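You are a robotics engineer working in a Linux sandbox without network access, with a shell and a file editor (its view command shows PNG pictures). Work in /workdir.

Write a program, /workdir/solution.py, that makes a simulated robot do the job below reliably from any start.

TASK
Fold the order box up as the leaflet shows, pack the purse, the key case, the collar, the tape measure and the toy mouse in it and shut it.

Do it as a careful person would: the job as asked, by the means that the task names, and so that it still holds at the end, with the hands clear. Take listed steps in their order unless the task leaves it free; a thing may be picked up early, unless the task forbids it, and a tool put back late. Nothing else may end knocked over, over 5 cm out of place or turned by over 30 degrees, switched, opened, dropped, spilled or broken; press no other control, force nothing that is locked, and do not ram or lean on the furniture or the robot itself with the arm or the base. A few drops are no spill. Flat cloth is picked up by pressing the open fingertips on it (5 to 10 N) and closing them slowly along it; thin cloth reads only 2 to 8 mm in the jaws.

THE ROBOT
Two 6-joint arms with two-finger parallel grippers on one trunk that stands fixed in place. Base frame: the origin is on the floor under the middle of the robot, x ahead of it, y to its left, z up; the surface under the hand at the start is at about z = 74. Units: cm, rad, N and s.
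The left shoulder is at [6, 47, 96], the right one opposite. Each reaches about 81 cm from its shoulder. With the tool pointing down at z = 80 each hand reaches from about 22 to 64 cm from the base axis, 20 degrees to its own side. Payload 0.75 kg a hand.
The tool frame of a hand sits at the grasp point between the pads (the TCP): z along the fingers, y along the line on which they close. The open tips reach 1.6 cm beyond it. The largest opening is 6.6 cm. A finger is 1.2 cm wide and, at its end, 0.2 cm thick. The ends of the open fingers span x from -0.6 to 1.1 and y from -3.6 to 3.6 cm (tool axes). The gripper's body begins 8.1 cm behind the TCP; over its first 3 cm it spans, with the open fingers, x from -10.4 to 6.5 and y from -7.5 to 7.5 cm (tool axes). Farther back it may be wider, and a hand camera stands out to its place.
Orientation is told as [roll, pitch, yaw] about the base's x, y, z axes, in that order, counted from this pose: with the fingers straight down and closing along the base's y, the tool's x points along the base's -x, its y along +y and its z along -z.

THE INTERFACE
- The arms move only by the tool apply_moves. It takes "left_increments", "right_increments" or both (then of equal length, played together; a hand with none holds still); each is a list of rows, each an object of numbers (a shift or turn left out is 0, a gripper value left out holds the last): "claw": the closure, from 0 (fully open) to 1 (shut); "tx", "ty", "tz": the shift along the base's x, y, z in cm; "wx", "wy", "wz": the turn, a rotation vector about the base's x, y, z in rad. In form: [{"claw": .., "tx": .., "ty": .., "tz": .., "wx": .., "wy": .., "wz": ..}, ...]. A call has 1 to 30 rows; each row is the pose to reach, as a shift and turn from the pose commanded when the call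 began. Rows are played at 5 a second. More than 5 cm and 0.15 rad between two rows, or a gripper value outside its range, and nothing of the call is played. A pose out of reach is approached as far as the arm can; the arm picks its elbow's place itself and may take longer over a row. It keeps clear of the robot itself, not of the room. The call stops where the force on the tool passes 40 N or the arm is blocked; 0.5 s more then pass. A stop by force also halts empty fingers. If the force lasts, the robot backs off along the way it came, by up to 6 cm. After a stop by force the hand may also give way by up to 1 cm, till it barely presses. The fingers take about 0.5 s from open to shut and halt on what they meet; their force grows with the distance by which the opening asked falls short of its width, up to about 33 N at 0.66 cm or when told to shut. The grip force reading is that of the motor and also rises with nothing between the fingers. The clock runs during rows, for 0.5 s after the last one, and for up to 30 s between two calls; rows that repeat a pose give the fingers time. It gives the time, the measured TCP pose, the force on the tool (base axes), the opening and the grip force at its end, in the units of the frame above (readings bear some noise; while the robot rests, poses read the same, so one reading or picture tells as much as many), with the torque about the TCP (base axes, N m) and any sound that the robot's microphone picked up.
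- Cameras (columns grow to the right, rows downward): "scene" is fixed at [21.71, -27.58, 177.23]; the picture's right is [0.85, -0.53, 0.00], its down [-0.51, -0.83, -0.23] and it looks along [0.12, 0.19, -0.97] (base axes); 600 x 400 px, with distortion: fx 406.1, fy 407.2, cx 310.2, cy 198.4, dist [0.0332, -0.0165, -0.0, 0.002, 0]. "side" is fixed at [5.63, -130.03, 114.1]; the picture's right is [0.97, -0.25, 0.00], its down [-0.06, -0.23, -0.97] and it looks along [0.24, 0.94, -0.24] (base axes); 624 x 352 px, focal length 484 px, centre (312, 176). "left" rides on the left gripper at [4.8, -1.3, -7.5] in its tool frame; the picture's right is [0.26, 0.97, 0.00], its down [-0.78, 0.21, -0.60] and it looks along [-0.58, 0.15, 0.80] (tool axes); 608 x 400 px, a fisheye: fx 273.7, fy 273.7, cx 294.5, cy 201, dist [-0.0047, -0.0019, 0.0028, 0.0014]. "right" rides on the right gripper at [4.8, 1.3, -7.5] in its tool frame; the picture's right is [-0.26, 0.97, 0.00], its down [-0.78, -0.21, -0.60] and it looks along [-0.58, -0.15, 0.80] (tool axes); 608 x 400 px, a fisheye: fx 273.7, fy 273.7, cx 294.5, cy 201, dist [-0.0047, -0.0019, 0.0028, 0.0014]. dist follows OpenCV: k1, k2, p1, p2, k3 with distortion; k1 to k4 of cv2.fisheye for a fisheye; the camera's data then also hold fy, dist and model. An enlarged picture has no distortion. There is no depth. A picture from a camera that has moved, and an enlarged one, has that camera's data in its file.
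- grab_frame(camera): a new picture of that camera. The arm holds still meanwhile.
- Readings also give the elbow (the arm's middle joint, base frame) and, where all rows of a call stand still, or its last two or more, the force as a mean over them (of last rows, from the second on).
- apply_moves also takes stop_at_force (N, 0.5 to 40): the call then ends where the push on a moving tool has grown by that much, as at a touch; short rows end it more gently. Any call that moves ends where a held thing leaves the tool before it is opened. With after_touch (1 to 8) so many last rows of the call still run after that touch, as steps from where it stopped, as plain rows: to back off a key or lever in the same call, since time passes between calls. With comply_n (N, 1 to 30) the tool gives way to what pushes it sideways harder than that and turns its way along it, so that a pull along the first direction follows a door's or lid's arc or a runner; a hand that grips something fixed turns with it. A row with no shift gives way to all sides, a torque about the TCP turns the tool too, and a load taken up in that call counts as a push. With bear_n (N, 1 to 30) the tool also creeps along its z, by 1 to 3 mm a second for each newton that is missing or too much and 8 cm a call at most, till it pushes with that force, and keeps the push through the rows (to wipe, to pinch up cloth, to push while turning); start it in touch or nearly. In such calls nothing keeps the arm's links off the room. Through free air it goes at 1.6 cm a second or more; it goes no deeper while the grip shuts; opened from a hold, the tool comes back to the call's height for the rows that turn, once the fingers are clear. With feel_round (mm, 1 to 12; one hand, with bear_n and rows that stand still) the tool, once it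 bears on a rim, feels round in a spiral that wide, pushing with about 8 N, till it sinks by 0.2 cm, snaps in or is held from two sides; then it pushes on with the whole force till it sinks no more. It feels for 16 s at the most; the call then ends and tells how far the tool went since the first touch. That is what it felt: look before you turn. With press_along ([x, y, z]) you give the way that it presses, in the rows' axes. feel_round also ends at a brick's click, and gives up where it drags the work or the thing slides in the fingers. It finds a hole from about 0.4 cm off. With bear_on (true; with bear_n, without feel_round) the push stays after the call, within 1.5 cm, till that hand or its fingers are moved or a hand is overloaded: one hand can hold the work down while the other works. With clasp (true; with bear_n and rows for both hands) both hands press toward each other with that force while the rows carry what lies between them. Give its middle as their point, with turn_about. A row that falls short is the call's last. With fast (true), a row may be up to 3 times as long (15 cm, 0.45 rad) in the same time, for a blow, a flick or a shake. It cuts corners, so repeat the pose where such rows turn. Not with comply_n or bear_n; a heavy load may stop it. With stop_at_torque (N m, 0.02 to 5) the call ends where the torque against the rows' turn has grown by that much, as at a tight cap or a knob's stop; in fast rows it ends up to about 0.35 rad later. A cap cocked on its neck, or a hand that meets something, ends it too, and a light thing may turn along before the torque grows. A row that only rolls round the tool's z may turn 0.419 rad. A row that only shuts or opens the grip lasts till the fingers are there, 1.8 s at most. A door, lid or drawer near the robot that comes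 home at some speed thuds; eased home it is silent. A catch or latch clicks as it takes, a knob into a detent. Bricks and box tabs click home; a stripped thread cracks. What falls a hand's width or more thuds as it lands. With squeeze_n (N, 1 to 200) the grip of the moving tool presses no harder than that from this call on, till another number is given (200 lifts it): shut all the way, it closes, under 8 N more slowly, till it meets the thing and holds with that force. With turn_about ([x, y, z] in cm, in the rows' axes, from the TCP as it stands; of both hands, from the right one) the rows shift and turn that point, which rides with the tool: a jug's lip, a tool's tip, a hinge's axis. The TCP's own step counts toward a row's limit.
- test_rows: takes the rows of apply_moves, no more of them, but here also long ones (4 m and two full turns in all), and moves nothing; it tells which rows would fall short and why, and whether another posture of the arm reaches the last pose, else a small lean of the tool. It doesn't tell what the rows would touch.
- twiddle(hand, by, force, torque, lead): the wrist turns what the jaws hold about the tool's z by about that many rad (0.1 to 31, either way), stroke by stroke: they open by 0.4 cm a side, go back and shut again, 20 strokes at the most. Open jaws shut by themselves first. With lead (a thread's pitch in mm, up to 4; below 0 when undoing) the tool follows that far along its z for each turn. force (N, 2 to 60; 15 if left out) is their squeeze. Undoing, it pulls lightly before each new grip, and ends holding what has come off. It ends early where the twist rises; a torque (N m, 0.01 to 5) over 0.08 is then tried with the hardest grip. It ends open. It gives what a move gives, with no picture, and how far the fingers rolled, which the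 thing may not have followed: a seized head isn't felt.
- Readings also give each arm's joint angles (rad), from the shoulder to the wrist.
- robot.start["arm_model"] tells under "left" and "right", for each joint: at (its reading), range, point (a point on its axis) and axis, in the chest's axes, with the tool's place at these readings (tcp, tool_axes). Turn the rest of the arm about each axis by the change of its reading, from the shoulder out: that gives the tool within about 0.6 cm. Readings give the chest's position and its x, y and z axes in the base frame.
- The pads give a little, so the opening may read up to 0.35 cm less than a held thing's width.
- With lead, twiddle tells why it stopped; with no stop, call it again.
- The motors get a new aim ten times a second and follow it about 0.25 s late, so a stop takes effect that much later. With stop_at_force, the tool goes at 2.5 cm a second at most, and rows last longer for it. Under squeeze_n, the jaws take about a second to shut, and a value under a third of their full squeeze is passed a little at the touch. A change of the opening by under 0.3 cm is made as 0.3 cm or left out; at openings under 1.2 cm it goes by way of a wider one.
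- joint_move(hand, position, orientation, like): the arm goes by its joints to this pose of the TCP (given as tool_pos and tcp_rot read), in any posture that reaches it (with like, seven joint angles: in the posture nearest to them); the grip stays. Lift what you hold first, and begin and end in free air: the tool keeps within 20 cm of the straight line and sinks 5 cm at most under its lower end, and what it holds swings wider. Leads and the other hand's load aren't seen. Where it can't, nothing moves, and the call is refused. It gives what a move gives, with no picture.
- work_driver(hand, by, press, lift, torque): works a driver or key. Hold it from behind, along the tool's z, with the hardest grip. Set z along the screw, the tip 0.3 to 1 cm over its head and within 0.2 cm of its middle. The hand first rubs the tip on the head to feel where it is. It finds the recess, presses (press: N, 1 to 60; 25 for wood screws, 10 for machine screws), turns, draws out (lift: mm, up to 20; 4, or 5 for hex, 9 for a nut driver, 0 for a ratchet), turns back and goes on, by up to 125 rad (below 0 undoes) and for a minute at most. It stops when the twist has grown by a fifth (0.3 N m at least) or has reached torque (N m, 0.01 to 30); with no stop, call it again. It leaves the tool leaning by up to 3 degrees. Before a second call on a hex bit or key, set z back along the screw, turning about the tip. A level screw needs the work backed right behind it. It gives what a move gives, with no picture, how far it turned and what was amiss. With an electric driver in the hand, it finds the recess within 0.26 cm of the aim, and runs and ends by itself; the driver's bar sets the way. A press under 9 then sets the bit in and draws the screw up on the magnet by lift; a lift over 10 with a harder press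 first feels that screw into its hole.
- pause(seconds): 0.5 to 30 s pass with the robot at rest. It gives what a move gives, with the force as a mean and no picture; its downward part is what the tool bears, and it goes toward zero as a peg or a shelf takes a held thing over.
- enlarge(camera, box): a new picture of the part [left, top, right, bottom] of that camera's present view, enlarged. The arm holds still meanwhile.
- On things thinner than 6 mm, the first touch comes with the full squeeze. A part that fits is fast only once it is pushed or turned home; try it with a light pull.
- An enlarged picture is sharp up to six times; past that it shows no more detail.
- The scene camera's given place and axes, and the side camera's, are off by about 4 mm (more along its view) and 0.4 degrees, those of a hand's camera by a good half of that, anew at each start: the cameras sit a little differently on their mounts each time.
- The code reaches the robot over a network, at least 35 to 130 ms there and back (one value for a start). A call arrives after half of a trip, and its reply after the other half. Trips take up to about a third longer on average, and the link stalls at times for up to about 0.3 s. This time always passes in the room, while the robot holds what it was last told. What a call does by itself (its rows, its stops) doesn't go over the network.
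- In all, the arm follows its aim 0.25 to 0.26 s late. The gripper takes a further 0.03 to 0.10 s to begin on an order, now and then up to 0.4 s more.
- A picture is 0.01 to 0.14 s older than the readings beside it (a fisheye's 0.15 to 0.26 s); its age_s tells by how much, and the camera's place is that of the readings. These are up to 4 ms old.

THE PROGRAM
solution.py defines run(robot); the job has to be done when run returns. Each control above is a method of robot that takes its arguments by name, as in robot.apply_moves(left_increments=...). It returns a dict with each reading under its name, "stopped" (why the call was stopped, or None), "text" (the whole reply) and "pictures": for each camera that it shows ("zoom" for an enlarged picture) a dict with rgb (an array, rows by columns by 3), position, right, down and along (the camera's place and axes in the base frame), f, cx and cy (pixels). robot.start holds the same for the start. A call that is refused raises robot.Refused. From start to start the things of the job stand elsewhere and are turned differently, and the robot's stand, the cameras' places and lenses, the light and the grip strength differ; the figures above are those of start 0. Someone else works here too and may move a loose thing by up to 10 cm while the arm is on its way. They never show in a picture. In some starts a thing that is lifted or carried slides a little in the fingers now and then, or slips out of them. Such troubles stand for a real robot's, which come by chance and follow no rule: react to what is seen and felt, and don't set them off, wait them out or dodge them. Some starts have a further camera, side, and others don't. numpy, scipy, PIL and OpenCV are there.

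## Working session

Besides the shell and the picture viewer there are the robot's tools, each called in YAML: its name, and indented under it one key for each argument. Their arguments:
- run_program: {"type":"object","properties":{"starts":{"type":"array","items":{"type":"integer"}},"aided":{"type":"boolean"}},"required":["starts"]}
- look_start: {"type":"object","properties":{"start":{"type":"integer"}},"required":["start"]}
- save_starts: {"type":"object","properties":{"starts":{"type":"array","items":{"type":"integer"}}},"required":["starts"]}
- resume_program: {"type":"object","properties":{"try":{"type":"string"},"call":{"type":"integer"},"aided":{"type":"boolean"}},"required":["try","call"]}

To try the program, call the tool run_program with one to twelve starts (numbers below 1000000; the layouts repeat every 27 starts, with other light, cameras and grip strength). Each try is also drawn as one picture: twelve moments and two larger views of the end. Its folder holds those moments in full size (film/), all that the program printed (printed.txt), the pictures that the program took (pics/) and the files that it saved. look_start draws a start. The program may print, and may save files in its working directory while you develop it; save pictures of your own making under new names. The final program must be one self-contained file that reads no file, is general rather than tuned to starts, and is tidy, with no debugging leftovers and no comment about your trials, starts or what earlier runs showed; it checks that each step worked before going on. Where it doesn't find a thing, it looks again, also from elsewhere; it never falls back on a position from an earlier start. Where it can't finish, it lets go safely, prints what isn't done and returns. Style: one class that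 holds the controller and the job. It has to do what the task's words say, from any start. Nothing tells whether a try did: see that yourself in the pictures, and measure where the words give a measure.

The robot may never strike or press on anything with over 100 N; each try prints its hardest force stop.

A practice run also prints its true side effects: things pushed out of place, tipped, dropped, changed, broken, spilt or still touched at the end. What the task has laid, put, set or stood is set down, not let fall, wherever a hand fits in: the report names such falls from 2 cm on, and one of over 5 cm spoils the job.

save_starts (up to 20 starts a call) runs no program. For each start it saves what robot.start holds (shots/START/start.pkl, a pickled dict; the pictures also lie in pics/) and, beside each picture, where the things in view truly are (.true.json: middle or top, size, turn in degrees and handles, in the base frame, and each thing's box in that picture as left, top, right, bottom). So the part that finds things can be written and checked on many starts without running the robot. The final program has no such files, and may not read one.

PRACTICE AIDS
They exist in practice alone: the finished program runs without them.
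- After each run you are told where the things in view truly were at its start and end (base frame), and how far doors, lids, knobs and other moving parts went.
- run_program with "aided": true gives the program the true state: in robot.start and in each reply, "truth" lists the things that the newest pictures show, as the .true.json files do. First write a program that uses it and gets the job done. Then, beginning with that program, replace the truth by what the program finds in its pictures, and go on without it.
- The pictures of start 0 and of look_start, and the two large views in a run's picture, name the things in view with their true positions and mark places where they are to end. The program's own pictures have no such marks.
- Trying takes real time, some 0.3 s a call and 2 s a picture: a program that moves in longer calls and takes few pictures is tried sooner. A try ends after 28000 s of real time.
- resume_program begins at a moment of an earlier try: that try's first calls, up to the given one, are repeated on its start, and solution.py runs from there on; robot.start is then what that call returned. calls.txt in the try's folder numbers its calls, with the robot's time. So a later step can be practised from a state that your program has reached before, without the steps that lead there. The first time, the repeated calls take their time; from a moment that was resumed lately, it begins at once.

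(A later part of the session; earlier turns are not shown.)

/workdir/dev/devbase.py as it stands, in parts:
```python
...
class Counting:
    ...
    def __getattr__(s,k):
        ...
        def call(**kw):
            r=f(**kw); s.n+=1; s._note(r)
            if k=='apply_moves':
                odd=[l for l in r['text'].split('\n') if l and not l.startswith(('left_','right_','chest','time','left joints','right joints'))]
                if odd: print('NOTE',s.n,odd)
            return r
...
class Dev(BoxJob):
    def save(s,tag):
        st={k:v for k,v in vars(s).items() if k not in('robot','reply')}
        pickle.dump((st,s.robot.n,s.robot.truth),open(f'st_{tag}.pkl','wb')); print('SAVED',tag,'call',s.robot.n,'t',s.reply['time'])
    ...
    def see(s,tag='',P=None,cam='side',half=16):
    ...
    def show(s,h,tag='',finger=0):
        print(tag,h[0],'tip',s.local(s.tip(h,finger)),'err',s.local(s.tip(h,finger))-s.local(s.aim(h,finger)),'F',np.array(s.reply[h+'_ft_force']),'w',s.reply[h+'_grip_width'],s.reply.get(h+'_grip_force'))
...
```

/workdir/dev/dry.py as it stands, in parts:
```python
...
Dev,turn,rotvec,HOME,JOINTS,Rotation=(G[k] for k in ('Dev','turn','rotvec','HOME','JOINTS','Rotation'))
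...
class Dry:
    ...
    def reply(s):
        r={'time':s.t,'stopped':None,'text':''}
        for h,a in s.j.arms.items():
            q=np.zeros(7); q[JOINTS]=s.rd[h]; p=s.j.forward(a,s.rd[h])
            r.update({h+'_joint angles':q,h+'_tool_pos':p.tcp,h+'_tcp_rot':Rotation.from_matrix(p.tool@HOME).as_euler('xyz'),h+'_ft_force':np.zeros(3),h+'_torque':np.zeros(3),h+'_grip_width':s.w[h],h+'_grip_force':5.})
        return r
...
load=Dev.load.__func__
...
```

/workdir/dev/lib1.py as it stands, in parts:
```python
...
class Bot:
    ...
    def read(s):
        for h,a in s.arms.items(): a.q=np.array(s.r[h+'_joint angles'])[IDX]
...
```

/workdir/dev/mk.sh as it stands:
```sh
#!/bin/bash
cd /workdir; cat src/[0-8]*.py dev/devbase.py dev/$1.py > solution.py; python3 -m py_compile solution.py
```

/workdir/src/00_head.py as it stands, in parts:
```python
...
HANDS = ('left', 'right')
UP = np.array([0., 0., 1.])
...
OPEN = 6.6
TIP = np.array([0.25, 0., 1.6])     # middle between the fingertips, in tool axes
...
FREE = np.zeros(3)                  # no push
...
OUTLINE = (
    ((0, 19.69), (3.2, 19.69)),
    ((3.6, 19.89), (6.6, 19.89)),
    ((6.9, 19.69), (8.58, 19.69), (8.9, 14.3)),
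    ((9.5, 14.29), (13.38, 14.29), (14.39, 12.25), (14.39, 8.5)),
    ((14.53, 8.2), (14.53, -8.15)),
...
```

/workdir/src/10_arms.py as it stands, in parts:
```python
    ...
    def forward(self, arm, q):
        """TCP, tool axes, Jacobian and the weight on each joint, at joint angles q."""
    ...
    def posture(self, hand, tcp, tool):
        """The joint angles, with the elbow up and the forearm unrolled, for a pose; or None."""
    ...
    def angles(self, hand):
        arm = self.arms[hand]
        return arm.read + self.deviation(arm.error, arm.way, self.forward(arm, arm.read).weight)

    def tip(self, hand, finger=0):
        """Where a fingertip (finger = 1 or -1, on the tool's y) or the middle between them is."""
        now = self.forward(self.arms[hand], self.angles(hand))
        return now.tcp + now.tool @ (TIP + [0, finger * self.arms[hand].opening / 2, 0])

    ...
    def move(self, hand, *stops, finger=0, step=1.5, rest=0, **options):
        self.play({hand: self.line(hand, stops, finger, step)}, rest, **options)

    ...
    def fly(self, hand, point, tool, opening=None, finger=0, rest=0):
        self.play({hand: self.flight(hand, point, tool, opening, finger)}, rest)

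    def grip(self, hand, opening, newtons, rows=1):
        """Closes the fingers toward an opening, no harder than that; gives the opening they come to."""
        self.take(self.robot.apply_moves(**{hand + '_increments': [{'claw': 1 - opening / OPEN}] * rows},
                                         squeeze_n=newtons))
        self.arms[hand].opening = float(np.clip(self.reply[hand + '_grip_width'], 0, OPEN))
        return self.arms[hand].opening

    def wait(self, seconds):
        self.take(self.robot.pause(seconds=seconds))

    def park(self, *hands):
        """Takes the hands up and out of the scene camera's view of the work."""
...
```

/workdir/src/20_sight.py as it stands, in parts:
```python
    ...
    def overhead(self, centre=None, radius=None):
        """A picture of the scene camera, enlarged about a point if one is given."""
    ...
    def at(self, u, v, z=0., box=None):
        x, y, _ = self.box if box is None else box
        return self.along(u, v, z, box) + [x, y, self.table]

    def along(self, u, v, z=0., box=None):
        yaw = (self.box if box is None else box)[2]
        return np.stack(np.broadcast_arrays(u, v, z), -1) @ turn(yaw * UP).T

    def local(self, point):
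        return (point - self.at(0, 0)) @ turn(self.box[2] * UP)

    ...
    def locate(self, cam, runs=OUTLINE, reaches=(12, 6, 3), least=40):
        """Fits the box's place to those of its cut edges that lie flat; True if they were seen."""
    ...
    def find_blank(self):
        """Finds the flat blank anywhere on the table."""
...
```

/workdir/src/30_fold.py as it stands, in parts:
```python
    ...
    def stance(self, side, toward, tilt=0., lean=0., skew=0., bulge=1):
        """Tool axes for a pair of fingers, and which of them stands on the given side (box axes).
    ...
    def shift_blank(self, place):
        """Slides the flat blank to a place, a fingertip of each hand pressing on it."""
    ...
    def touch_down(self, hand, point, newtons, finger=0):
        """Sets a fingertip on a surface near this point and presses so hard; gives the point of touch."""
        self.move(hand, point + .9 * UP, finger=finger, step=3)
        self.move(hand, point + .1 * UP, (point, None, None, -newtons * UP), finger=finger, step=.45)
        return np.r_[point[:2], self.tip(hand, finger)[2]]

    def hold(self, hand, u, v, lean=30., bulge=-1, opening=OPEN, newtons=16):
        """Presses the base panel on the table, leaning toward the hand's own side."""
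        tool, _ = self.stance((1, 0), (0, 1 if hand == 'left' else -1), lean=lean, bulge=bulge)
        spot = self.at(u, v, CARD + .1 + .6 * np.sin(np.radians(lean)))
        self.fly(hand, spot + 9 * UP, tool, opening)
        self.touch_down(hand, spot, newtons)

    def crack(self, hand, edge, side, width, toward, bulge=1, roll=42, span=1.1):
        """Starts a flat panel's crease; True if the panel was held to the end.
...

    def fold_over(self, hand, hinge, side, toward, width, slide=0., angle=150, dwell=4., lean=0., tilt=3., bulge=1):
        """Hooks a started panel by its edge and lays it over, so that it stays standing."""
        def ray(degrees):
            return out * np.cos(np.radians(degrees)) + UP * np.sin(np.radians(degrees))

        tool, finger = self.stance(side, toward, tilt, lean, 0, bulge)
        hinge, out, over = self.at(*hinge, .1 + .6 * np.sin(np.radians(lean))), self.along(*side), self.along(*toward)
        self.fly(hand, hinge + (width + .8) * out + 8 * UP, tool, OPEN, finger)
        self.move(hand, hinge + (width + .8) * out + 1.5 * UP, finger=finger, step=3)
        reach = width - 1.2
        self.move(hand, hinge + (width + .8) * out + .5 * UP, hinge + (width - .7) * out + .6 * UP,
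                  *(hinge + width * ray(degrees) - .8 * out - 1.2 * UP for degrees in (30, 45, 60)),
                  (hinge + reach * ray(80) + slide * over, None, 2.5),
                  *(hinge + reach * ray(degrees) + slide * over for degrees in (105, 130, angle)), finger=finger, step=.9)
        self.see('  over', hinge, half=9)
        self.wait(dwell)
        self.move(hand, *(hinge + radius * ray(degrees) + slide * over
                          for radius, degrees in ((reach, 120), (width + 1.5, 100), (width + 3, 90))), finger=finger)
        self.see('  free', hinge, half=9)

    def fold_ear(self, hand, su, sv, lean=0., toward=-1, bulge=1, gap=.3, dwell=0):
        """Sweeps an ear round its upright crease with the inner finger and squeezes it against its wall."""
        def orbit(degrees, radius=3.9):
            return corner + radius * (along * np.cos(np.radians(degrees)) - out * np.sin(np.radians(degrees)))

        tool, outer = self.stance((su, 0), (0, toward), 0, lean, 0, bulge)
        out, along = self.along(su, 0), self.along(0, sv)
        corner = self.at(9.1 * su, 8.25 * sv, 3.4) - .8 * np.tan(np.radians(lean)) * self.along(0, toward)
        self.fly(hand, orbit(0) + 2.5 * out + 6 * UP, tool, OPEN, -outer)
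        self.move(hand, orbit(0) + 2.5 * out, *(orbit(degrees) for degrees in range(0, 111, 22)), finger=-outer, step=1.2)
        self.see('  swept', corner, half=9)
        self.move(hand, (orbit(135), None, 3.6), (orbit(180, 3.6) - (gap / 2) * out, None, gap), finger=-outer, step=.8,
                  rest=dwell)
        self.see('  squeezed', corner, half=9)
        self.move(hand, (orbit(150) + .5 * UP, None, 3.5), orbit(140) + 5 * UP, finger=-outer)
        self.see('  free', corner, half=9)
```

```bash
cd /workdir; python3 - <<'E'
p='src/30_fold.py'; s=open(p).read()
i=s.index("    def fold_ear(")
s=s[:i]+'''    def fold_ear(self, hand, su, sv, lean, dwell=3.):
        """Sweeps an ear round with the outer fingertip, low down, then squeezes it toward its wall."""
        def spot(beyond, inside):
            return self.at((9.1 - inside) * su, (8.25 + beyond) * sv, 1.7)

        tilted, outer = self.stance((su, 0), (0, sv), 4, lean)
        tool = self.stance((su, 0), (0, sv), 0, lean)[0]
        self.fly(hand, spot(4.5, -2.2) + 7 * UP, tilted, OPEN, outer)
        self.move(hand, spot(4.5, -2.2), finger=outer)
        self.move(hand, *(spot(4.5 * np.cos(angle), 4.5 * np.sin(angle)) for angle in np.radians([0, 25, 50, 75, 100])),
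                  (spot(-.6, 2.5), tool, 2.), spot(1.1, 2.5), (spot(1.1, -1.8), None, 6.3),
                  (spot(-1.5, -1.5), None, 5.8), (spot(-2.5, -.3), None, 3.8), (spot(-3.4, 0), None, 2.2),
                  finger=outer, step=.9)
        self.see('  squeezed', spot(0, 0), half=9)
        self.wait(dwell)
        self.move(hand, (spot(-2.5, -.2), None, 3.8), (spot(-1.5, -.4), None, 4.8), (spot(1.5, -1), None, 5.4),
                  spot(2.5, -1), spot(4, -1) + 7 * UP, finger=outer, step=1.2)
        self.see('  free', spot(0, 0), half=9)

    def roll_front(self, hand='left', lean=16.):
        """Raises the front wall by the inner wall's edge, rolls that over the ears and pinches its tabs home."""
        def tool(tilt, lean=lean):
            return self.stance((0, 1), (-1, 0), tilt, lean)[0]

        def arc(v, z, radius, degrees):
            return self.at(0, v + radius * np.cos(np.radians(degrees)), z + radius * np.sin(np.radians(degrees)))

        outer = self.stance((0, 1), (-1, 0), 38, 0)[1]
        self.fly(hand, self.at(0, 20.6, 7), tool(38, 0), OPEN, outer)
        self.move(hand, self.at(0, 20.6, 1.5), finger=outer, step=3)
        self.move(hand, self.at(0, 20.6, .4), self.at(0, 18.2, .5), arc(8.45, 0, 9.7, 15), finger=outer, step=.8)
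        self.see('  hooked', self.at(0, 12, 3), half=11)
        self.move(hand, *(arc(8.45, 0, 9.6, degrees) for degrees in (30, 45, 60)), finger=outer, step=.9)
        self.see('  60', self.at(0, 10, 4), half=11)
        self.move(hand, *(arc(8.45, 0, 9.6, degrees) for degrees in (75, 90, 100)), finger=outer, step=.9)
        self.see('  100', self.at(0, 8, 4), half=11)
        self.move(hand, *(arc(8.45, 5.5, 4.4, degrees) for degrees in (125, 140, 158)), finger=outer, step=.9)
        self.see('  over', self.at(0, 8, 4), half=11)
        self.move(hand, (None, None, 0), (arc(8.45, 5.5, 4.4, 160), tool(12)), finger=outer)
        self.move(hand, (None, None, OPEN), finger=-outer)
        self.see('  straddled', self.at(0, 8, 4), half=11)
        self.move(hand, (self.at(0, 4.1, 5.7), None, 5.6), (self.at(0, 4.6, 3.55), tool(6), 4.3), finger=-outer, step=.7)
        self.see('  down', self.at(0, 8, 4), half=11)
        self.move(hand, (self.at(0, 6, 2.1), tool(0), 2.6), (self.at(0, 7.3, 1.7), None, 1.25), finger=-outer, step=.5)
        self.see('  nearly', self.at(0, 8, 4), half=11)
        self.move(hand, (self.at(0, 8.2, 1.7), None, .9))
        self.grip(hand, 0, 20)
        self.show(hand, '  pinched')
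        self.see('  pinched', self.at(0, 8, 4), half=11)
        self.grip(hand, 3, 200)
        self.move(hand, self.at(0, 8.2, 10))
        self.see('  free', self.at(0, 8, 4), half=11)
'''
s=s.replace("angle=150, dwell=4.","angle=150, dwell=8.")
open(p,'w').write(s)
E
cat > dev/x2.py <<'E'
def run(robot):
    j=Dev.load(robot,'021_start4','a'); at=j.at; dry=getattr(j,'dry',0)
    def refit(runs=OUTLINE):
        if not dry: b=j.box.copy(); print('refit',j.locate(j.overhead(at(0,-7),30),runs),(j.box-b)*[1,1,57])
    j.shift_blank(np.array([39,-12,np.radians(12)])); j.park(*HANDS)
    if not dry: j.find_blank(); print(j.box)
    j.save('s')
    FLAT=OUTLINE[6:]
    for args in (((14.53,-5),(1,0),5.43,(0,-1),-1),((-14.53,-1),(-1,0),5.43,(0,-1),-1),((-2.2,19.69),(0,1),5.39,(1,0),1)):
        for k in range(3):
            ok=j.crack('right',*args); print('crack',args[1],ok); refit(FLAT)
            if ok or dry: break
    j.move('right',at(-5,-15,14),step=3)
    j.hold('left',0,5,28,1,opening=4,newtons=18); refit(FLAT); j.save('c')
    print('near'); j.fold_over('right',(-9.1,-2),(-1,0),(0,-1),5.43,slide=4,lean=6,tilt=8,angle=143); refit(FLAT)
    print('far'); j.fold_over('right',(9.1,-3),(1,0),(0,-1),5.43,slide=2,lean=16,angle=152); refit(FLAT)
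    j.save('w')
    for su in (1,-1):
        print('ear',su); j.fold_ear('right',su,-1,18); refit(FLAT)
    j.save('e')
    j.move('left',(at(0,5,.6),None,None,FREE),at(0,8,12),step=3)
    j.hold('right',0,-3,35,1,opening=4,newtons=18); j.save('r')
    for su in (-1,1):
        print('ear',su); j.fold_ear('left',su,1,30 if su>0 else 20)
    j.save('f')
    j.roll_front(); j.save('g')
E
dev/mk.sh x2; python3 dev/dry.py 2>&1 | grep "!!\|dry\|Error\|Trouble\|ear\|near\|far\|crack"
```

```text
crack (1, 0) True
  !! t=54 hands 47.2 table 8.6 platform 1.2 elbow 1.95 ['right']
  !! t=55 hands 48.3 table 8.6 platform 1.2 elbow 2.01 ['right']
  !! t=56 hands 48.3 table 8.6 platform 1.0 elbow 2.01 ['right']
  !! t=57 hands 48.8 table 8.8 platform 1.2 elbow 2.01 ['right']
crack (-1, 0) True
crack (0, 1) True
near
far
ear 1
ear -1
ear -1
ear 1
  File "/workdir/dev/dry.py", line 58, in <module>
    r=Dry(); G['run'](r); print('dry end t=',r.t)
    raise Trouble(f'the {hand} hand does not reach {tcp.round(1)}')
<run_path>.Trouble: the left hand does not reach [34.8  6.5 81.5]
```

```bash
cd /workdir; cat > dev/x4.py <<'E'
def run(robot):
    j=Dev.load(robot,'021_start4','a'); j.box=np.array([39,-12,np.radians(12)]); h='left'; a=j.arms[h]; print(a.limits.T)
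    for bulge in (1,-1):
      for t,l,v,z in ((38,0,20.6,.4),(38,0,8,10),(38,0,4.4,7),(12,16,4.4,7),(12,16,7.6,6),(0,16,8.2,1.7),(0,22,8.2,1.7)):
        T,f=j.stance((0,1),(-1,0),t,l,0,bulge); P=j.at(0,v,z); print(bulge,t,l,v,j.posture(h,P-T@(TIP+[0,f*3.2*(t>20),0]),T))
E
dev/mk.sh x4; python3 dev/dry.py
```

```text
[[-3.05 -1.82  0.03 -3.05 -1.83 -3.05]
 [ 3.05  1.22  3.11  3.05  2.2   3.05]]
1 38 0 20.6 None
1 38 0 8 [ 0.95  0.65  1.38  0.49  0.54 -2.33]
1 38 0 4.4 [ 0.98  0.81  1.18  0.44  0.56 -2.26]
1 12 16 4.4 [ 1.12  0.98  0.81 -0.25  1.09 -1.7 ]
1 12 16 7.6 [ 1.1   0.85  1.09 -0.27  0.94 -1.67]
1 0 16 8.2 [ 1.12  1.08  0.78 -0.29  1.23 -1.72]
1 0 22 8.2 [ 1.16  1.07  0.83 -0.41  1.19 -1.63]
-1 38 0 20.6 [ 0.81  0.58  1.94  1.48  0.33 -0.35]
-1 38 0 8 [0.94 0.66 1.36 0.5  0.55 0.8 ]
-1 38 0 4.4 [0.97 0.82 1.17 0.45 0.57 0.87]
-1 12 16 4.4 [ 1.11  0.99  0.8  -0.25  1.1   1.43]
-1 12 16 7.6 [ 1.1   0.86  1.08 -0.27  0.94  1.46]
-1 0 16 8.2 [ 1.11  1.08  0.77 -0.29  1.23  1.41]
-1 0 22 8.2 [ 1.15  1.07  0.82 -0.4   1.2   1.5 ]
dry end t= 0
```

```bash
cd /workdir; python3 - <<'E'
p='src/30_fold.py'; s=open(p).read()
s=s.replace("return self.stance((0, 1), (-1, 0), tilt, lean)[0]","return self.stance((0, 1), (-1, 0), tilt, lean, 0, -1)[0]")
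s=s.replace("outer = self.stance((0, 1), (-1, 0), 38, 0)[1]","outer = self.stance((0, 1), (-1, 0), 0, 0, 0, -1)[1]").replace("tool(38, 0), OPEN","tool(33, 0), OPEN")
open(p,'w').write(s)
E
sed -i 's/((-14.53,-1),(-1,0)/((-14.53,-4),(-1,0)/' dev/x2.py
dev/mk.sh x2; python3 dev/dry.py 2>&1 | grep "!!\|dry\|Error\|Trouble\|ear\|near\|far\|crack"
```

```text
crack (1, 0) True
crack (-1, 0) True
crack (0, 1) True
near
far
ear 1
ear -1
ear -1
ear 1
  !! t=231 hands 2.4 table 12.9 platform 12.7 elbow 1.02 ['left']
  !! t=234 hands 2.4 table 11.2 platform 10.3 elbow 0.77 ['left']
see   nearly t=239
dry end t= 243.59999999999997
```

```bash
cd /workdir; sed -i "s/j.hold('right',0,-3,35/j.hold('right',0,-3.6,35/" dev/x2.py; dev/mk.sh x2
```

```text
(no output)
```

resume_program:
  try: "021_start4"
  call: 32
  aided: true

```text
start 4: the program crashed; ended at 207 s after 68 calls; force stops 0; side effects: none; picture: runs/046_start4/film.png
truly, at the start (base frame, cm): order box middle [42.6, -7.2, 74.1], turned 177.0 degrees; purse middle [69.6, 16.9, 74.9], turned -94.0 degrees; order box inside top [42.6, -7.3, 74.2], turned 177.0 degrees; key case middle [57.1, 29.5, 74.9], turned 137.0 degrees; collar middle [30.9, 17.4, 74.8], turned 144.0 degrees; tape measure middle [48.4, 18.5, 74.8], turned -140.0 degrees; toy mouse middle [58.8, 14.4, 74.9], turned -17.0 degrees; brass paw type middle [33.8, 30.0, 75.1], turned -90.0 degrees; brass e type middle [41.8, 30.0, 75.1], turned -90.0 degrees; brass h type middle [33.8, 35.5, 75.1], turned -90.0 degrees; brass s type middle [49.8, 30.0, 75.1], turned -90.0 degrees; order box right side middle [30.8, -6.6, 74.1], turned to 0.0 degrees (shut 90.0, open 0.0); thumb nut middle [33.8, 44.0, 74.8], turned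 -90.0 degrees; order box right front ear middle [31.4, 4.5, 74.1], turned to -0.0 degrees (shut 90.0, open 0.0); order box front wall middle [43.2, 4.0, 74.1], turned to -0.0 degrees (shut 90.0, open 0.0); order box wall top middle [43.3, 6.9, 74.1], turned to -0.0 degrees (shut 90.0, open 0.0)
truly, at the end (base frame, cm): order box middle [39.3, -10.0, 74.1], turned -173.0 degrees; purse middle [69.6, 16.9, 74.9], turned -94.0 degrees; order box inside top [39.3, -10.1, 74.2], turned -173.0 degrees; key case middle [57.1, 29.5, 74.9], turned 137.0 degrees; collar middle [30.9, 17.4, 74.8], turned 144.0 degrees; tape measure middle [48.4, 18.5, 74.8], turned -140.0 degrees; toy mouse middle [58.8, 14.4, 74.9], turned -17.0 degrees; order box right side middle [27.6, -11.5, 74.2], turned to 2.3 degrees (shut 90.0, open 0.0); order box right back ear middle [29.0, -22.5, 74.2], turned to 0.5 degrees (shut 90.0, open 0.0); order box back wall middle [40.7, -21.0, 74.1], turned to -0.0 degrees (shut 90.0, open 0.0); order box right front ear middle [26.2, -0.4, 74.2], turned to 0.5 degrees (shut 90.0, open 0.0); order box right lid wing middle [31.4, -33.5, 74.1], turned to 0.3 degrees (shut 90.0, open 0.0); order box front wall middle [37.9, 1.1, 74.1], turned to 0.2 degrees (shut 90.0, open 0.0); order box lid middle [42.1, -31.7, 74.1], turned to 0.0 degrees (shut 90.0, open 0.0); order box wall top middle [37.5, 4.0, 74.1], turned to -0.0 degrees (shut 90.0, open 0.0); order box left side middle [50.9, -8.5, 75.0], turned to 18.5 degrees (shut 90.0, open 0.0)
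truly, parts that move: order box right side turns from 90 (shut) to 0 (open) degrees: 0 at the start, 0 to 2.9 on the way, 2.3 at the end; order box right front ear turns from 90 (shut) to 0 (open) degrees: -0 at the start, -0 to 0.6 on the way, 0.5 at the end; order box front wall turns from 90 (shut) to 0 (open) degrees: -0 at the start, -0 to 0.6 on the way, 0.2 at the end; order box wall top turns from 90 (shut) to 0 (open) degrees: -0 at the start, -0 to 0.2 on the way, -0 at the end; order box lid flap turns from 90 (shut) to 0 (open) degrees: 0 at the start, 0 to 0.1 on the way, 0.1 at the end; order box lid turns from 90 (shut) to 0 (open) degrees: 0 at the start, -0.2 to 0.1 on the way, 0 at the end; order box inner wall turns from 90 (shut) to 0 (open) degrees: -0 at the start, -0 to 0.1 on the way, 0.1 at the end; order box back wall turns from 90 (shut) to 0 (open) degrees: -0 at the start, -0.1 to 0.2 on the way, -0 at the end
[ 39.96 -10.57   0.15]
SAVED s call 40 t 80.3
  first r tip [14.5  -4.85  0.41] err [-0.01  0.    0.12] F [17.3 11.2  8.4] w 5.78 6.6
  bite r tip [14.26 -5.03  0.31] err [-0.04  0.04  0.15] F [10.3  5.8  8.5] w 5.11 9.4
  rolled r tip [12.62 -4.94  3.92] err [-0.11  0.13  0.3 ] F [4.5 1.9 9.7] w 5.08 10.3
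  rolled [39.2, -10.8, 74.1] 7 0 {'left side': 45}
crack (1, 0) True
refit True [-0.44  0.03 -0.72]
  first r tip [-14.79  -4.05   0.37] err [ 0.07 -0.11  0.08] F [ -9.3 -10.   21.2] w 5.59 7.9
  bite r tip [-14.59  -3.98   0.32] err [0.23 0.02 0.16] F [-4.2 -2.6 24.2] w 5.14 9.8
  rolled r tip [-13.06  -3.98   3.57] err [ 0.28  0.02 -0.07] F [-12.  -10.8  21.8] w 4.51 0.1
  rolled [39.0, -10.6, 74.1] 8 0 {'left side': 18}
crack (-1, 0) False
refit True [-0.01  0.16 -0.07]
  first r tip [-14.78  -4.12   0.35] err [ 0.1  -0.08  0.06] F [-10.4 -10.9  22.3] w 5.52 8.1
  bite r tip [-14.53  -4.02   0.27] err [ 0.21 -0.03  0.1 ] F [-4.8 -3.1 24.6] w 5.17 10.2
  rolled r tip [-12.86  -4.01   3.56] err [ 0.4  -0.01 -0.1 ] F [-10.4  -9.5  20.4] w 4.33 0.1
  rolled [39.1, -10.4, 74.1] 7 0 {'left side': 18}
crack (-1, 0) False
refit True [0.1  0.29 0.02]
  first r tip [-14.8   -3.98   0.42] err [ 0.08 -0.07  0.13] F [ -9.5 -10.7  20.2] w 5.61 8.5
  bite r tip [-14.64  -3.97   0.26] err [0.17 0.04 0.1 ] F [-3.7 -1.1 21.5] w 5.18 9.9
  rolled r tip [-12.99  -4.04   3.64] err [ 0.32 -0.03 -0.02] F [-12.4 -11.2  21.2] w 4.56 0.1
  rolled [39.1, -10.1, 74.1] 7 0 {'right side': 2, 'left side': 18}
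crack (-1, 0) False
refit True [ 0.06  0.3  -0.16]
Traceback (most recent call last):
  File "solution.py", line 750, in run
    ok=j.crack('right',*args); print('crack',args[1],ok); refit(FLAT)
  File "solution.py", line 595, in crack
    self.fly(hand, spot + 7 * UP, tool, opening)
    ~~~~~~~~^^^^^^^^^^^^^^^^^^^^^^^^^^^^^^^^^^^^
  File "solution.py", line 308, in fly
    self.play({hand: self.flight(hand, point, tool, opening, finger)}, rest)
                     ~~~~~~~~~~~^^^^^^^^^^^^^^^^^^^^^^^^^^^^^^^^^^^^
  File "solution.py", line 295, in flight
    raise Trouble(f'the {hand} hand does not reach {tcp.round(1)}')
<run_path>.Trouble: the right hand does not reach [35.6  6.6 82.7]
```

```bash
cd /workdir; cat > dev/x3.py <<'E'
def run(robot):
    j=Dev.load(robot,'046_start4','s'); at=j.at; hand='right'; self=j; dry=getattr(j,'dry',0)
    def ang(tag,name,outer):
        if dry: return
        j.overhead(at(-12,-4),9); T=j.forward(j.arms[hand],j.angles(hand)).tool
        o,i=j.local(j.tip(hand,outer)),j.local(j.tip(hand,-outer))
        print(f'{tag:9s} ang {j.robot.truth["order box "+name]["now"]:5.1f} O {o[0]:6.2f} {o[2]:5.2f} I {i[0]:6.2f} {i[2]:5.2f} w {j.reply[hand+"_grip_width"]:.2f} g {j.reply[hand+"_grip_force"]:4.1f} tq',j.local(np.array(j.reply[hand+'_torque'])+at(0,0))[1].round(2),j.robot.truth['order box']['centre'][:2])
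    for land in (2.2,3.5):
        edge,side,width,toward,bulge,name=(-14.53,-4),(-1,0),5.43,(0,-1),-1,'right side'
        def rolled(*tilts):
            return [(pivot, self.stance(side, toward, tilt, 0, 0, bulge)[0], None, -3 * out + press) for tilt in tilts]
        arm, out, press, opening = self.arms[hand], self.along(*side), -18 * UP, 6.53
        tool, outer = self.stance(side, toward, land, 0, 0, bulge)
        spot = self.at(*edge, .12) + (.25 - opening / 2) * out
        self.fly(hand, spot + 7 * UP, tool, opening)
        self.touch_down(hand, spot, 18); ang('landed',name,outer)
        self.grip(hand, width - .1, 9); ang('grip',name,outer)
        pivot = np.r_[self.tip(hand, -outer)[:2], self.table + .2]
        for t in (land-1,land-1.8,land-2.5,land-3.1,land-3.7):
            self.move(hand, *rolled(t), finger=-outer, step=9); ang(f'roll {t:.1f}',name,outer)
        spot += ((self.tip(hand, outer) - spot) @ out + .3 - opening / 2) * out
        self.grip(hand, min(OPEN, arm.opening + .6), 200); ang('released',name,outer)
        self.move(hand, (spot + .4 * UP, None, opening, FREE), (None, tool), (spot, None, None, press)); ang('landed',name,outer)
        self.grip(hand, width - .1, 11); ang('grip',name,outer)
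        pivot = np.r_[self.tip(hand, -outer)[:2], self.table + .2]
        self.move(hand, *rolled(land-1,land-1.8), finger=-outer, step=9); ang('roll',name,outer)
        self.grip(hand, width - .9, 12); ang('bite',name,outer)
        try:
            for t in (-1,-2.5,-4,-6,-8):
                self.move(hand, *rolled(t), finger=-outer, step=9); ang(f'roll {t:.1f}',name,outer)
        except Trouble as e: print(e)
        self.move(hand, (pivot + .1 * UP, None, min(OPEN, arm.opening + .5), FREE), (pivot + .8 * UP, None, OPEN),pivot + 8 * UP + 2 * out, finger=-outer)
        self.grip(hand, OPEN, 200); ang('end',name,outer)
        if not dry: print(j.locate(j.overhead(at(0,-7),30),OUTLINE[6:]))
E
dev/mk.sh x3; python3 dev/dry.py 2>&1 | grep "!!\|dry\|Error\|Trouble"
```

```text
dry end t= 49.39999999999997
```

resume_program:
  try: "046_start4"
  call: 40
  aided: true

```text
start 4: the program ran to its end; ended at 139 s after 80 calls; force stops 0; side effects: none; picture: runs/047_start4/film.png
truly, at the start (base frame, cm): order box middle [42.6, -7.2, 74.1], turned 177.0 degrees; purse middle [69.6, 16.9, 74.9], turned -94.0 degrees; order box inside top [42.6, -7.3, 74.2], turned 177.0 degrees; key case middle [57.1, 29.5, 74.9], turned 137.0 degrees; collar middle [30.9, 17.4, 74.8], turned 144.0 degrees; tape measure middle [48.4, 18.5, 74.8], turned -140.0 degrees; toy mouse middle [58.8, 14.4, 74.9], turned -17.0 degrees; brass paw type middle [33.8, 30.0, 75.1], turned -90.0 degrees; brass e type middle [41.8, 30.0, 75.1], turned -90.0 degrees; brass h type middle [33.8, 35.5, 75.1], turned -90.0 degrees; brass s type middle [49.8, 30.0, 75.1], turned -90.0 degrees; order box right side middle [30.8, -6.6, 74.1], turned to 0.0 degrees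 (shut 90.0, open 0.0); thumb nut middle [33.8, 44.0, 74.8], turned -90.0 degrees; order box right front ear middle [31.4, 4.5, 74.1], turned to -0.0 degrees (shut 90.0, open 0.0); order box front wall middle [43.2, 4.0, 74.1], turned to -0.0 degrees (shut 90.0, open 0.0); order box wall top middle [43.3, 6.9, 74.1], turned to -0.0 degrees (shut 90.0, open 0.0)
truly, at the end (base frame, cm): order box middle [41.3, -10.3, 74.1], turned -173.0 degrees; purse middle [69.6, 16.9, 74.9], turned -94.0 degrees; order box inside top [41.3, -10.4, 74.2], turned -173.0 degrees; key case middle [57.1, 29.5, 74.9], turned 137.0 degrees; collar middle [30.9, 17.4, 74.8], turned 144.0 degrees; tape measure middle [48.4, 18.5, 74.8], turned -140.0 degrees; toy mouse middle [58.8, 14.4, 74.9], turned -17.0 degrees; order box right side middle [29.6, -11.7, 74.1], turned to -0.0 degrees (shut 90.0, open 0.0); order box right back ear middle [30.9, -22.7, 74.1], turned to 0.2 degrees (shut 90.0, open 0.0); order box right front ear middle [28.3, -0.6, 74.1], turned to 0.4 degrees (shut 90.0, open 0.0); order box back wall middle [42.6, -21.4, 74.1], turned to -0.0 degrees (shut 90.0, open 0.0); order box right lid wing middle [33.1, -33.8, 74.1], turned to 0.3 degrees (shut 90.0, open 0.0); order box front wall middle [40.0, 0.8, 74.1], turned to -0.0 degrees (shut 90.0, open 0.0); order box lid middle [43.9, -32.2, 74.1], turned to 0.0 degrees (shut 90.0, open 0.0); order box wall top middle [39.7, 3.7, 74.1], turned to 0.1 degrees (shut 90.0, open 0.0); order box inner wall middle [39.4, 6.6, 74.1], turned to 0.0 degrees (shut 90.0, open 0.0)
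truly, parts that move: order box right side turns from 90 (shut) to 0 (open) degrees: 0 at the start, 0 to 3.1 on the way, -0 at the end; order box right front ear turns from 90 (shut) to 0 (open) degrees: -0 at the start, -0 to 0.4 on the way, 0.4 at the end; order box front wall turns from 90 (shut) to 0 (open) degrees: -0 at the start, -0 to 0.3 on the way, -0 at the end; order box wall top turns from 90 (shut) to 0 (open) degrees: -0 at the start, -0 to 0.2 on the way, 0.1 at the end; order box lid flap turns from 90 (shut) to 0 (open) degrees: 0 at the start, 0 to 0.1 on the way, 0.1 at the end; order box lid turns from 90 (shut) to 0 (open) degrees: 0 at the start, -0.1 to 0.1 on the way, 0 at the end; order box inner wall turns from 90 (shut) to 0 (open) degrees: -0 at the start, -0 to 0.1 on the way, 0 at the end; order box back wall turns from 90 (shut) to 0 (open) degrees: -0 at the start, -0.1 to 0.2 on the way, -0 at the end
5.02  0.49 I  -9.02  0.32 w 6.01 g  0.0 tq -0.76 [39.5, -10.7]
landed    ang   1.3 O -15.00  0.14 I  -8.48  0.40 w 6.30 g  0.0 tq 0.85 [39.8, -10.6]
grip      ang   0.0 O -14.84  0.14 I  -9.35  0.32 w 5.49 g  4.5 tq 0.87 [39.6, -10.6]
roll      ang   0.1 O -14.78  0.26 I  -9.29  0.30 w 5.29 g  0.1 tq -0.66 [39.6, -10.6]
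bite      ang   0.2 O -14.44  0.30 I  -9.34  0.32 w 5.10 g  9.1 tq -0.72 [39.6, -10.6]
roll -1.0 ang   0.1 O -14.22  0.40 I  -9.12  0.32 w 4.63 g  0.2 tq -0.62 [39.6, -10.6]
roll -2.5 ang   0.1 O -14.25  0.50 I  -9.16  0.31 w 4.63 g  0.1 tq -0.62 [39.6, -10.6]
roll -4.0 ang   0.1 O -14.22  0.61 I  -9.14  0.26 w 4.61 g  0.0 tq -0.62 [39.6, -10.6]
roll -6.0 ang   0.1 O -14.18  0.77 I  -9.11  0.26 w 4.61 g  0.1 tq -0.62 [39.6, -10.6]
roll -8.0 ang   0.1 O -14.15  0.99 I  -9.09  0.29 w 4.61 g  0.1 tq -0.58 [39.6, -10.6]
end       ang   0.2 O -17.91  8.94 I -11.39  8.01 w 6.59 g  0.0 tq -0.17 [39.9, -10.5]
True
landed    ang   0.2 O -14.87  0.15 I  -8.35  0.55 w 6.59 g  0.1 tq 1.67 [39.9, -10.5]
grip      ang   0.2 O -14.95  0.13 I  -9.43  0.40 w 5.53 g  3.9 tq 0.84 [39.9, -10.5]
roll 2.5  ang   0.2 O -15.03  0.18 I  -9.50  0.42 w 5.40 g  0.6 tq 0.34 [39.9, -10.5]
roll 1.7  ang   0.1 O -14.87  0.21 I  -9.35  0.35 w 5.31 g  0.2 tq -0.75 [39.9, -10.5]
roll 1.0  ang   0.1 O -14.90  0.17 I  -9.37  0.25 w 5.32 g  0.1 tq -0.73 [39.9, -10.5]
roll 0.4  ang   0.1 O -14.90  0.24 I  -9.37  0.30 w 5.33 g  0.1 tq -0.73 [39.9, -10.5]
roll -0.2 ang   0.1 O -14.87  0.34 I  -9.34  0.30 w 5.32 g  0.0 tq -0.75 [39.9, -10.5]
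released  ang   0.1 O -15.16  0.35 I  -9.15  0.32 w 6.01 g  0.1 tq -0.34 [40.2, -10.4]
landed    ang   0.1 O -15.12  0.13 I  -8.61  0.53 w 6.38 g  0.2 tq 1.09 [40.6, -10.5]
grip      ang   0.1 O -15.03  0.14 I  -9.59  0.43 w 5.45 g  1.7 tq 1.45 [40.6, -10.5]
roll      ang   0.1 O -14.95  0.17 I  -9.50  0.32 w 5.28 g  0.1 tq -0.72 [40.6, -10.5]
bite      ang   0.0 O -14.09  0.19 I  -9.60  0.34 w 4.49 g  0.0 tq -0.34 [40.6, -10.5]
roll -1.0 ang   0.1 O -14.05  0.36 I  -9.56  0.30 w 4.40 g  0.0 tq -0.62 [40.6, -10.5]
roll -2.5 ang   0.1 O -14.05  0.51 I  -9.57  0.33 w 4.38 g  0.1 tq -0.63 [40.6, -10.5]
roll -4.0 ang   0.1 O -13.99  0.62 I  -9.51  0.31 w 4.38 g  0.0 tq -0.61 [40.6, -10.5]
roll -6.0 ang   0.1 O -14.03  0.72 I  -9.56  0.24 w 4.35 g  0.0 tq -0.6 [40.6, -10.4]
roll -8.0 ang   0.1 O -13.97  0.92 I  -9.52  0.29 w 4.35 g  0.0 tq -0.6 [40.6, -10.4]
end       ang  -0.0 O -18.11  8.94 I -11.58  8.02 w 6.59 g  0.1 tq -0.19 [41.3, -10.3]
True
```

```bash
cd /workdir; head -9 runs/047_start4/printed.txt
```

```text
landed    ang   0.1 O -14.79  0.15 I  -8.27  0.43 w 6.48 g  0.0 tq 1.1 [39.5, -10.7]
grip      ang   0.1 O -14.76  0.14 I  -9.22  0.31 w 5.54 g  6.7 tq 0.67 [39.3, -10.7]
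roll 1.2  ang   0.4 O -14.77  0.18 I  -9.23  0.32 w 5.52 g  5.8 tq -0.64 [39.3, -10.7]
roll 0.4  ang   1.3 O -14.74  0.27 I  -9.20  0.32 w 5.52 g  5.9 tq -0.74 [39.3, -10.7]
roll -0.3 ang   2.0 O -14.76  0.30 I  -9.22  0.28 w 5.52 g  5.9 tq -0.68 [39.3, -10.7]
roll -0.9 ang   2.9 O -14.75  0.36 I  -9.21  0.26 w 5.50 g  5.4 tq -0.75 [39.3, -10.7]
roll -1.5 ang   3.1 O -14.72  0.42 I  -9.18  0.31 w 5.50 g  5.6 tq -0.8 [39.3, -10.7]
released  ang   1.6 O -15.02  0.49 I  -9.02  0.32 w 6.01 g  0.0 tq -0.76 [39.5, -10.7]
landed    ang   1.3 O -15.00  0.14 I  -8.48  0.40 w 6.30 g  0.0 tq 0.85 [39.8, -10.6]
```

```bash
cd /workdir; cat > dev/x3.py <<'E'
def run(robot):
    j=Dev.load(robot,'046_start4','s'); at=j.at; hand='right'; self=j; dry=getattr(j,'dry',0)
    def ang(tag,name,outer,pic=1):
        if dry: return
        if pic: j.overhead(at(-12,-4),9)
        o,i=j.local(j.tip(hand,outer)),j.local(j.tip(hand,-outer))
        print(f'{tag:9s} a {j.robot.truth["order box "+name]["now"]:4.1f} O {o[0]:.2f} {o[2]:.2f} I {i[0]:.2f} {i[2]:.2f} w {j.reply[hand+"_grip_width"]:.2f} g {j.reply[hand+"_grip_force"]:.1f} tq',j.local(np.array(j.reply[hand+'_torque'])+at(0,0))[1].round(1))
    for land,first,tr,cap in ((2,5.7,1,16),(1.5,5.7,.5,16),(1.4,None,0,16),(2.5,5.7,1.5,22)):
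        edge,side,width,toward,bulge,name=(-14.53,-4),(-1,0),5.43,(0,-1),-1,'right side'
        def rolled(*tilts):
            return [(pivot, self.stance(side, toward, tilt, 0, 0, bulge)[0], None, -3 * out + press) for tilt in tilts]
        arm, out, press, opening = self.arms[hand], self.along(*side), -20 * UP, 6.6
        tool, outer = self.stance(side, toward, land, 0, 0, bulge)
        spot = self.at(*edge, .2) + (.2 - opening / 2) * out
        self.fly(hand, spot + 3 * UP, tool, opening)
        self.touch_down(hand, spot, 20); ang('landed',name,outer,0)
        if first:
            self.grip(hand, first, 200); ang('grip',name,outer,0)
            pivot = np.r_[self.tip(hand, -outer)[:2], self.table + .28]
            self.move(hand, *rolled(land-tr), finger=-outer, step=9); ang('roll',name,outer,0)
        self.grip(hand, width - .6, cap); ang('bite',name,outer)
        pivot = np.r_[self.tip(hand, -outer)[:2], self.table + .28]
        try:
            for t in ((-1,-2.5),(-4,-6),(-8,-10)):
                self.move(hand, *rolled(*t), finger=-outer, step=9); ang(f'roll {t[1]:.1f}',name,outer)
        except Trouble as e: print('slip')
        self.move(hand, (pivot + .1 * UP, None, min(OPEN, arm.opening + .5), FREE), (pivot + .8 * UP, None, OPEN),pivot + 4 * UP + 1 * out, finger=-outer)
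        self.grip(hand, OPEN, 200)
        if not dry: b=j.box; j.locate(j.overhead(at(0,-7),30),OUTLINE[6:]); print('end',j.robot.truth["order box "+name]["now"],j.box-b)
E
dev/mk.sh x3; python3 dev/dry.py 2>&1 | grep "!!\|dry\|Error\|Trouble"
```

```text
dry end t= 52.19999999999999
```

resume_program:
  try: "046_start4"
  call: 40
  aided: true

```text
start 4: the program ran to its end; ended at 135 s after 62 calls; force stops 1, the hardest at 42 N; side effects: none; picture: runs/048_start4/film.png
truly, at the start (base frame, cm): order box middle [42.6, -7.2, 74.1], turned 177.0 degrees; purse middle [69.6, 16.9, 74.9], turned -94.0 degrees; order box inside top [42.6, -7.3, 74.2], turned 177.0 degrees; key case middle [57.1, 29.5, 74.9], turned 137.0 degrees; collar middle [30.9, 17.4, 74.8], turned 144.0 degrees; tape measure middle [48.4, 18.5, 74.8], turned -140.0 degrees; toy mouse middle [58.8, 14.4, 74.9], turned -17.0 degrees; brass paw type middle [33.8, 30.0, 75.1], turned -90.0 degrees; brass e type middle [41.8, 30.0, 75.1], turned -90.0 degrees; brass h type middle [33.8, 35.5, 75.1], turned -90.0 degrees; brass s type middle [49.8, 30.0, 75.1], turned -90.0 degrees; order box right side middle [30.8, -6.6, 74.1], turned to 0.0 degrees (shut 90.0, open 0.0); thumb nut middle [33.8, 44.0, 74.8], turned -90.0 degrees; order box right front ear middle [31.4, 4.5, 74.1], turned to -0.0 degrees (shut 90.0, open 0.0); order box front wall middle [43.2, 4.0, 74.1], turned to -0.0 degrees (shut 90.0, open 0.0); order box wall top middle [43.3, 6.9, 74.1], turned to -0.0 degrees (shut 90.0, open 0.0)
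truly, at the end (base frame, cm): order box middle [39.4, -10.7, 74.1], turned -172.0 degrees; purse middle [69.6, 16.9, 74.9], turned -94.0 degrees; order box inside top [39.4, -10.8, 74.2], turned -172.0 degrees; key case middle [57.1, 29.5, 74.9], turned 137.0 degrees; collar middle [30.9, 17.4, 74.8], turned 144.0 degrees; tape measure middle [48.4, 18.5, 74.8], turned -140.0 degrees; toy mouse middle [58.8, 14.4, 74.9], turned -17.0 degrees; order box right side middle [27.7, -12.4, 74.1], turned to 0.6 degrees (shut 90.0, open 0.0); order box right back ear middle [29.4, -23.4, 74.1], turned to 0.1 degrees (shut 90.0, open 0.0); order box right front ear middle [26.1, -1.4, 74.1], turned to 0.1 degrees (shut 90.0, open 0.0); order box back wall middle [41.0, -21.7, 74.1], turned to 0.0 degrees (shut 90.0, open 0.0); order box front wall middle [37.7, 0.4, 74.1], turned to 0.2 degrees (shut 90.0, open 0.0); order box right lid wing middle [31.9, -34.4, 74.1], turned to 0.3 degrees (shut 90.0, open 0.0); order box wall top middle [37.3, 3.3, 74.1], turned to 0.2 degrees (shut 90.0, open 0.0); order box inner wall middle [36.9, 6.2, 74.1], turned to 0.1 degrees (shut 90.0, open 0.0); order box lid middle [42.6, -32.4, 74.1], turned to -0.0 degrees (shut 90.0, open 0.0)
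truly, parts that move: order box right side turns from 90 (shut) to 0 (open) degrees: 0 at the start, 0 to 0.6 on the way, 0.6 at the end; order box right front ear turns from 90 (shut) to 0 (open) degrees: -0 at the start, -0 to 0.1 on the way, 0.1 at the end; order box front wall turns from 90 (shut) to 0 (open) degrees: -0 at the start, -0 to 0.3 on the way, 0.2 at the end; order box wall top turns from 90 (shut) to 0 (open) degrees: -0 at the start, -0 to 0.2 on the way, 0.2 at the end; order box right lid wing turns from 90 (shut) to 0 (open) degrees: 0.3 at the start, 0.3 to 0.3 on the way, 0.3 at the end; order box lid flap turns from 90 (shut) to 0 (open) degrees: 0.1 at the start, 0.1 to 0.1 on the way, 0.1 at the end; order box right back ear turns from 90 (shut) to 0 (open) degrees: 0 at the start, 0 to 0.1 on the way, 0.1 at the end; order box back wall turns from 90 (shut) to 0 (open) degrees: -0 at the start, -0 to 0.2 on the way, 0 at the end
E 61 ['stops so far: 1, the hardest at 42 N']
roll      a  0.6 O -14.05 0.87 I -8.38 1.03 w 5.67 g 0.0 tq -0.3
NOTE 62 ['stops so far: 1, the hardest at 42 N']
bite      a  0.6 O -13.69 0.83 I -8.82 0.95 w 4.87 g 0.0 tq -0.2
NOTE 64 ['stops so far: 1, the hardest at 42 N']
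roll -2.5 a  0.6 O -13.27 1.12 I -8.40 0.96 w 4.87 g 0.0 tq -0.3
NOTE 66 ['stops so far: 1, the hardest at 42 N']
roll -6.0 a  0.6 O -13.17 1.40 I -8.32 0.95 w 4.87 g 0.0 tq -0.3
NOTE 68 ['stops so far: 1, the hardest at 42 N']
roll -10.0 a  0.6 O -13.14 1.68 I -8.33 0.90 w 4.87 g 0.3 tq -0.3
NOTE 70 ['stops so far: 1, the hardest at 42 N']
NOTE 71 ['stops so far: 1, the hardest at 42 N']
end 0.6 [ 0.   -0.02 -0.  ]
NOTE 73 ['stops so far: 1, the hardest at 42 N']
NOTE 74 ['stops so far: 1, the hardest at 42 N']
NOTE 75 ['stops so far: 1, the hardest at 42 N']
landed    a  0.6 O -14.66 0.80 I -8.07 1.02 w 6.57 g 0.0 tq -0.0
NOTE 76 ['stops so far: 1, the hardest at 42 N']
bite      a  0.6 O -13.80 0.64 I -9.03 0.79 w 4.77 g 0.0 tq 0.2
NOTE 78 ['stops so far: 1, the hardest at 42 N']
roll -2.5 a  0.6 O -13.38 1.14 I -8.61 0.98 w 4.77 g 0.0 tq -0.3
NOTE 80 ['stops so far: 1, the hardest at 42 N']
roll -6.0 a  0.6 O -13.20 1.46 I -8.45 1.04 w 4.77 g 0.1 tq -0.2
NOTE 82 ['stops so far: 1, the hardest at 42 N']
roll -10.0 a  0.6 O -13.11 1.74 I -8.39 1.01 w 4.77 g 0.1 tq -0.3
NOTE 84 ['stops so far: 1, the hardest at 42 N']
NOTE 85 ['stops so far: 1, the hardest at 42 N']
end 0.6 [-0. -0.  0.]
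NOTE 87 ['stops so far: 1, the hardest at 42 N']
NOTE 88 ['stops so far: 1, the hardest at 42 N']
NOTE 89 ['stops so far: 1, the hardest at 42 N']
landed    a  0.6 O -14.73 0.66 I -8.14 1.00 w 6.57 g 0.1 tq 0.2
NOTE 90 ['stops so far: 1, the hardest at 42 N']
grip      a  0.6 O -14.35 0.54 I -8.69 0.81 w 5.67 g 0.0 tq -0.2
NOTE 91 ['stops so far: 1, the hardest at 42 N']
roll      a  0.6 O -14.00 0.91 I -8.34 1.06 w 5.67 g 0.0 tq -0.2
NOTE 92 ['stops so far: 1, the hardest at 42 N']
bite      a  0.6 O -13.67 0.83 I -8.70 0.93 w 4.97 g 0.3 tq -0.1
NOTE 94 ['stops so far: 1, the hardest at 42 N']
roll -2.5 a  0.6 O -13.28 1.15 I -8.31 0.98 w 4.97 g 0.0 tq -0.2
NOTE 96 ['stops so far: 1, the hardest at 42 N']
roll -6.0 a  0.6 O -13.18 1.46 I -8.23 1.01 w 4.97 g 0.0 tq -0.3
NOTE 98 ['stops so far: 1, the hardest at 42 N']
roll -10.0 a  0.6 O -13.04 1.77 I -8.13 0.98 w 4.97 g 0.2 tq -0.3
NOTE 100 ['stops so far: 1, the hardest at 42 N']
NOTE 101 ['stops so far: 1, the hardest at 42 N']
end 0.6 [ 0.  0. -0.]
```

```bash
cd /workdir; head -22 runs/048_start4/printed.txt | cut -c1-250; python3 - <<'E'
p='/workdir/dev/devbase.py'; s=open(p).read()
s=s.replace("'chest','time',","'chest','time','stops so far',")
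open(p,'w').write(s)
E
```

```text
landed    a  0.1 O -14.80 0.15 I -8.20 0.38 w 6.59 g 0.0 tq 1.1
NOTE 44 ['stops so far: 1, the hardest at 42 N', 'stopped in row 1 (right hand): the force on the tool passed its limit at 42 N (the readings are from after the stop); the commanded pose is now the measured one']
grip      a  0.2 O -14.81 0.13 I -8.85 0.28 w 5.96 g 8.3 tq -0.5
NOTE 45 ['stops so far: 1, the hardest at 42 N']
roll      a  0.6 O -14.77 0.63 I -8.81 0.72 w 6.15 g 0.0 tq -0.2
NOTE 46 ['stops so far: 1, the hardest at 42 N']
bite      a  0.6 O -14.22 0.72 I -9.35 0.79 w 4.87 g 0.1 tq 0.2
NOTE 48 ['stops so far: 1, the hardest at 42 N']
roll -2.5 a  0.6 O -13.82 1.23 I -8.95 1.06 w 4.87 g 0.0 tq -0.3
NOTE 50 ['stops so far: 1, the hardest at 42 N']
roll -6.0 a  0.6 O -13.70 1.48 I -8.85 1.04 w 4.87 g 0.1 tq -0.2
NOTE 52 ['stops so far: 1, the hardest at 42 N']
roll -10.0 a  0.6 O -13.62 1.82 I -8.81 1.05 w 4.87 g 0.0 tq -0.3
NOTE 54 ['stops so far: 1, the hardest at 42 N']
NOTE 55 ['stops so far: 1, the hardest at 42 N']
end 0.6 [-0.14  0.09  0.  ]
NOTE 57 ['stops so far: 1, the hardest at 42 N']
NOTE 58 ['stops so far: 1, the hardest at 42 N']
NOTE 59 ['stops so far: 1, the hardest at 42 N']
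landed    a  0.6 O -14.69 0.72 I -8.09 0.95 w 6.57 g 0.0 tq 0.0
NOTE 60 ['stops so far: 1, the hardest at 42 N']
grip      a  0.6 O -14.28 0.66 I -8.62 0.85 w 5.67 g 0.0 tq -0.2
```

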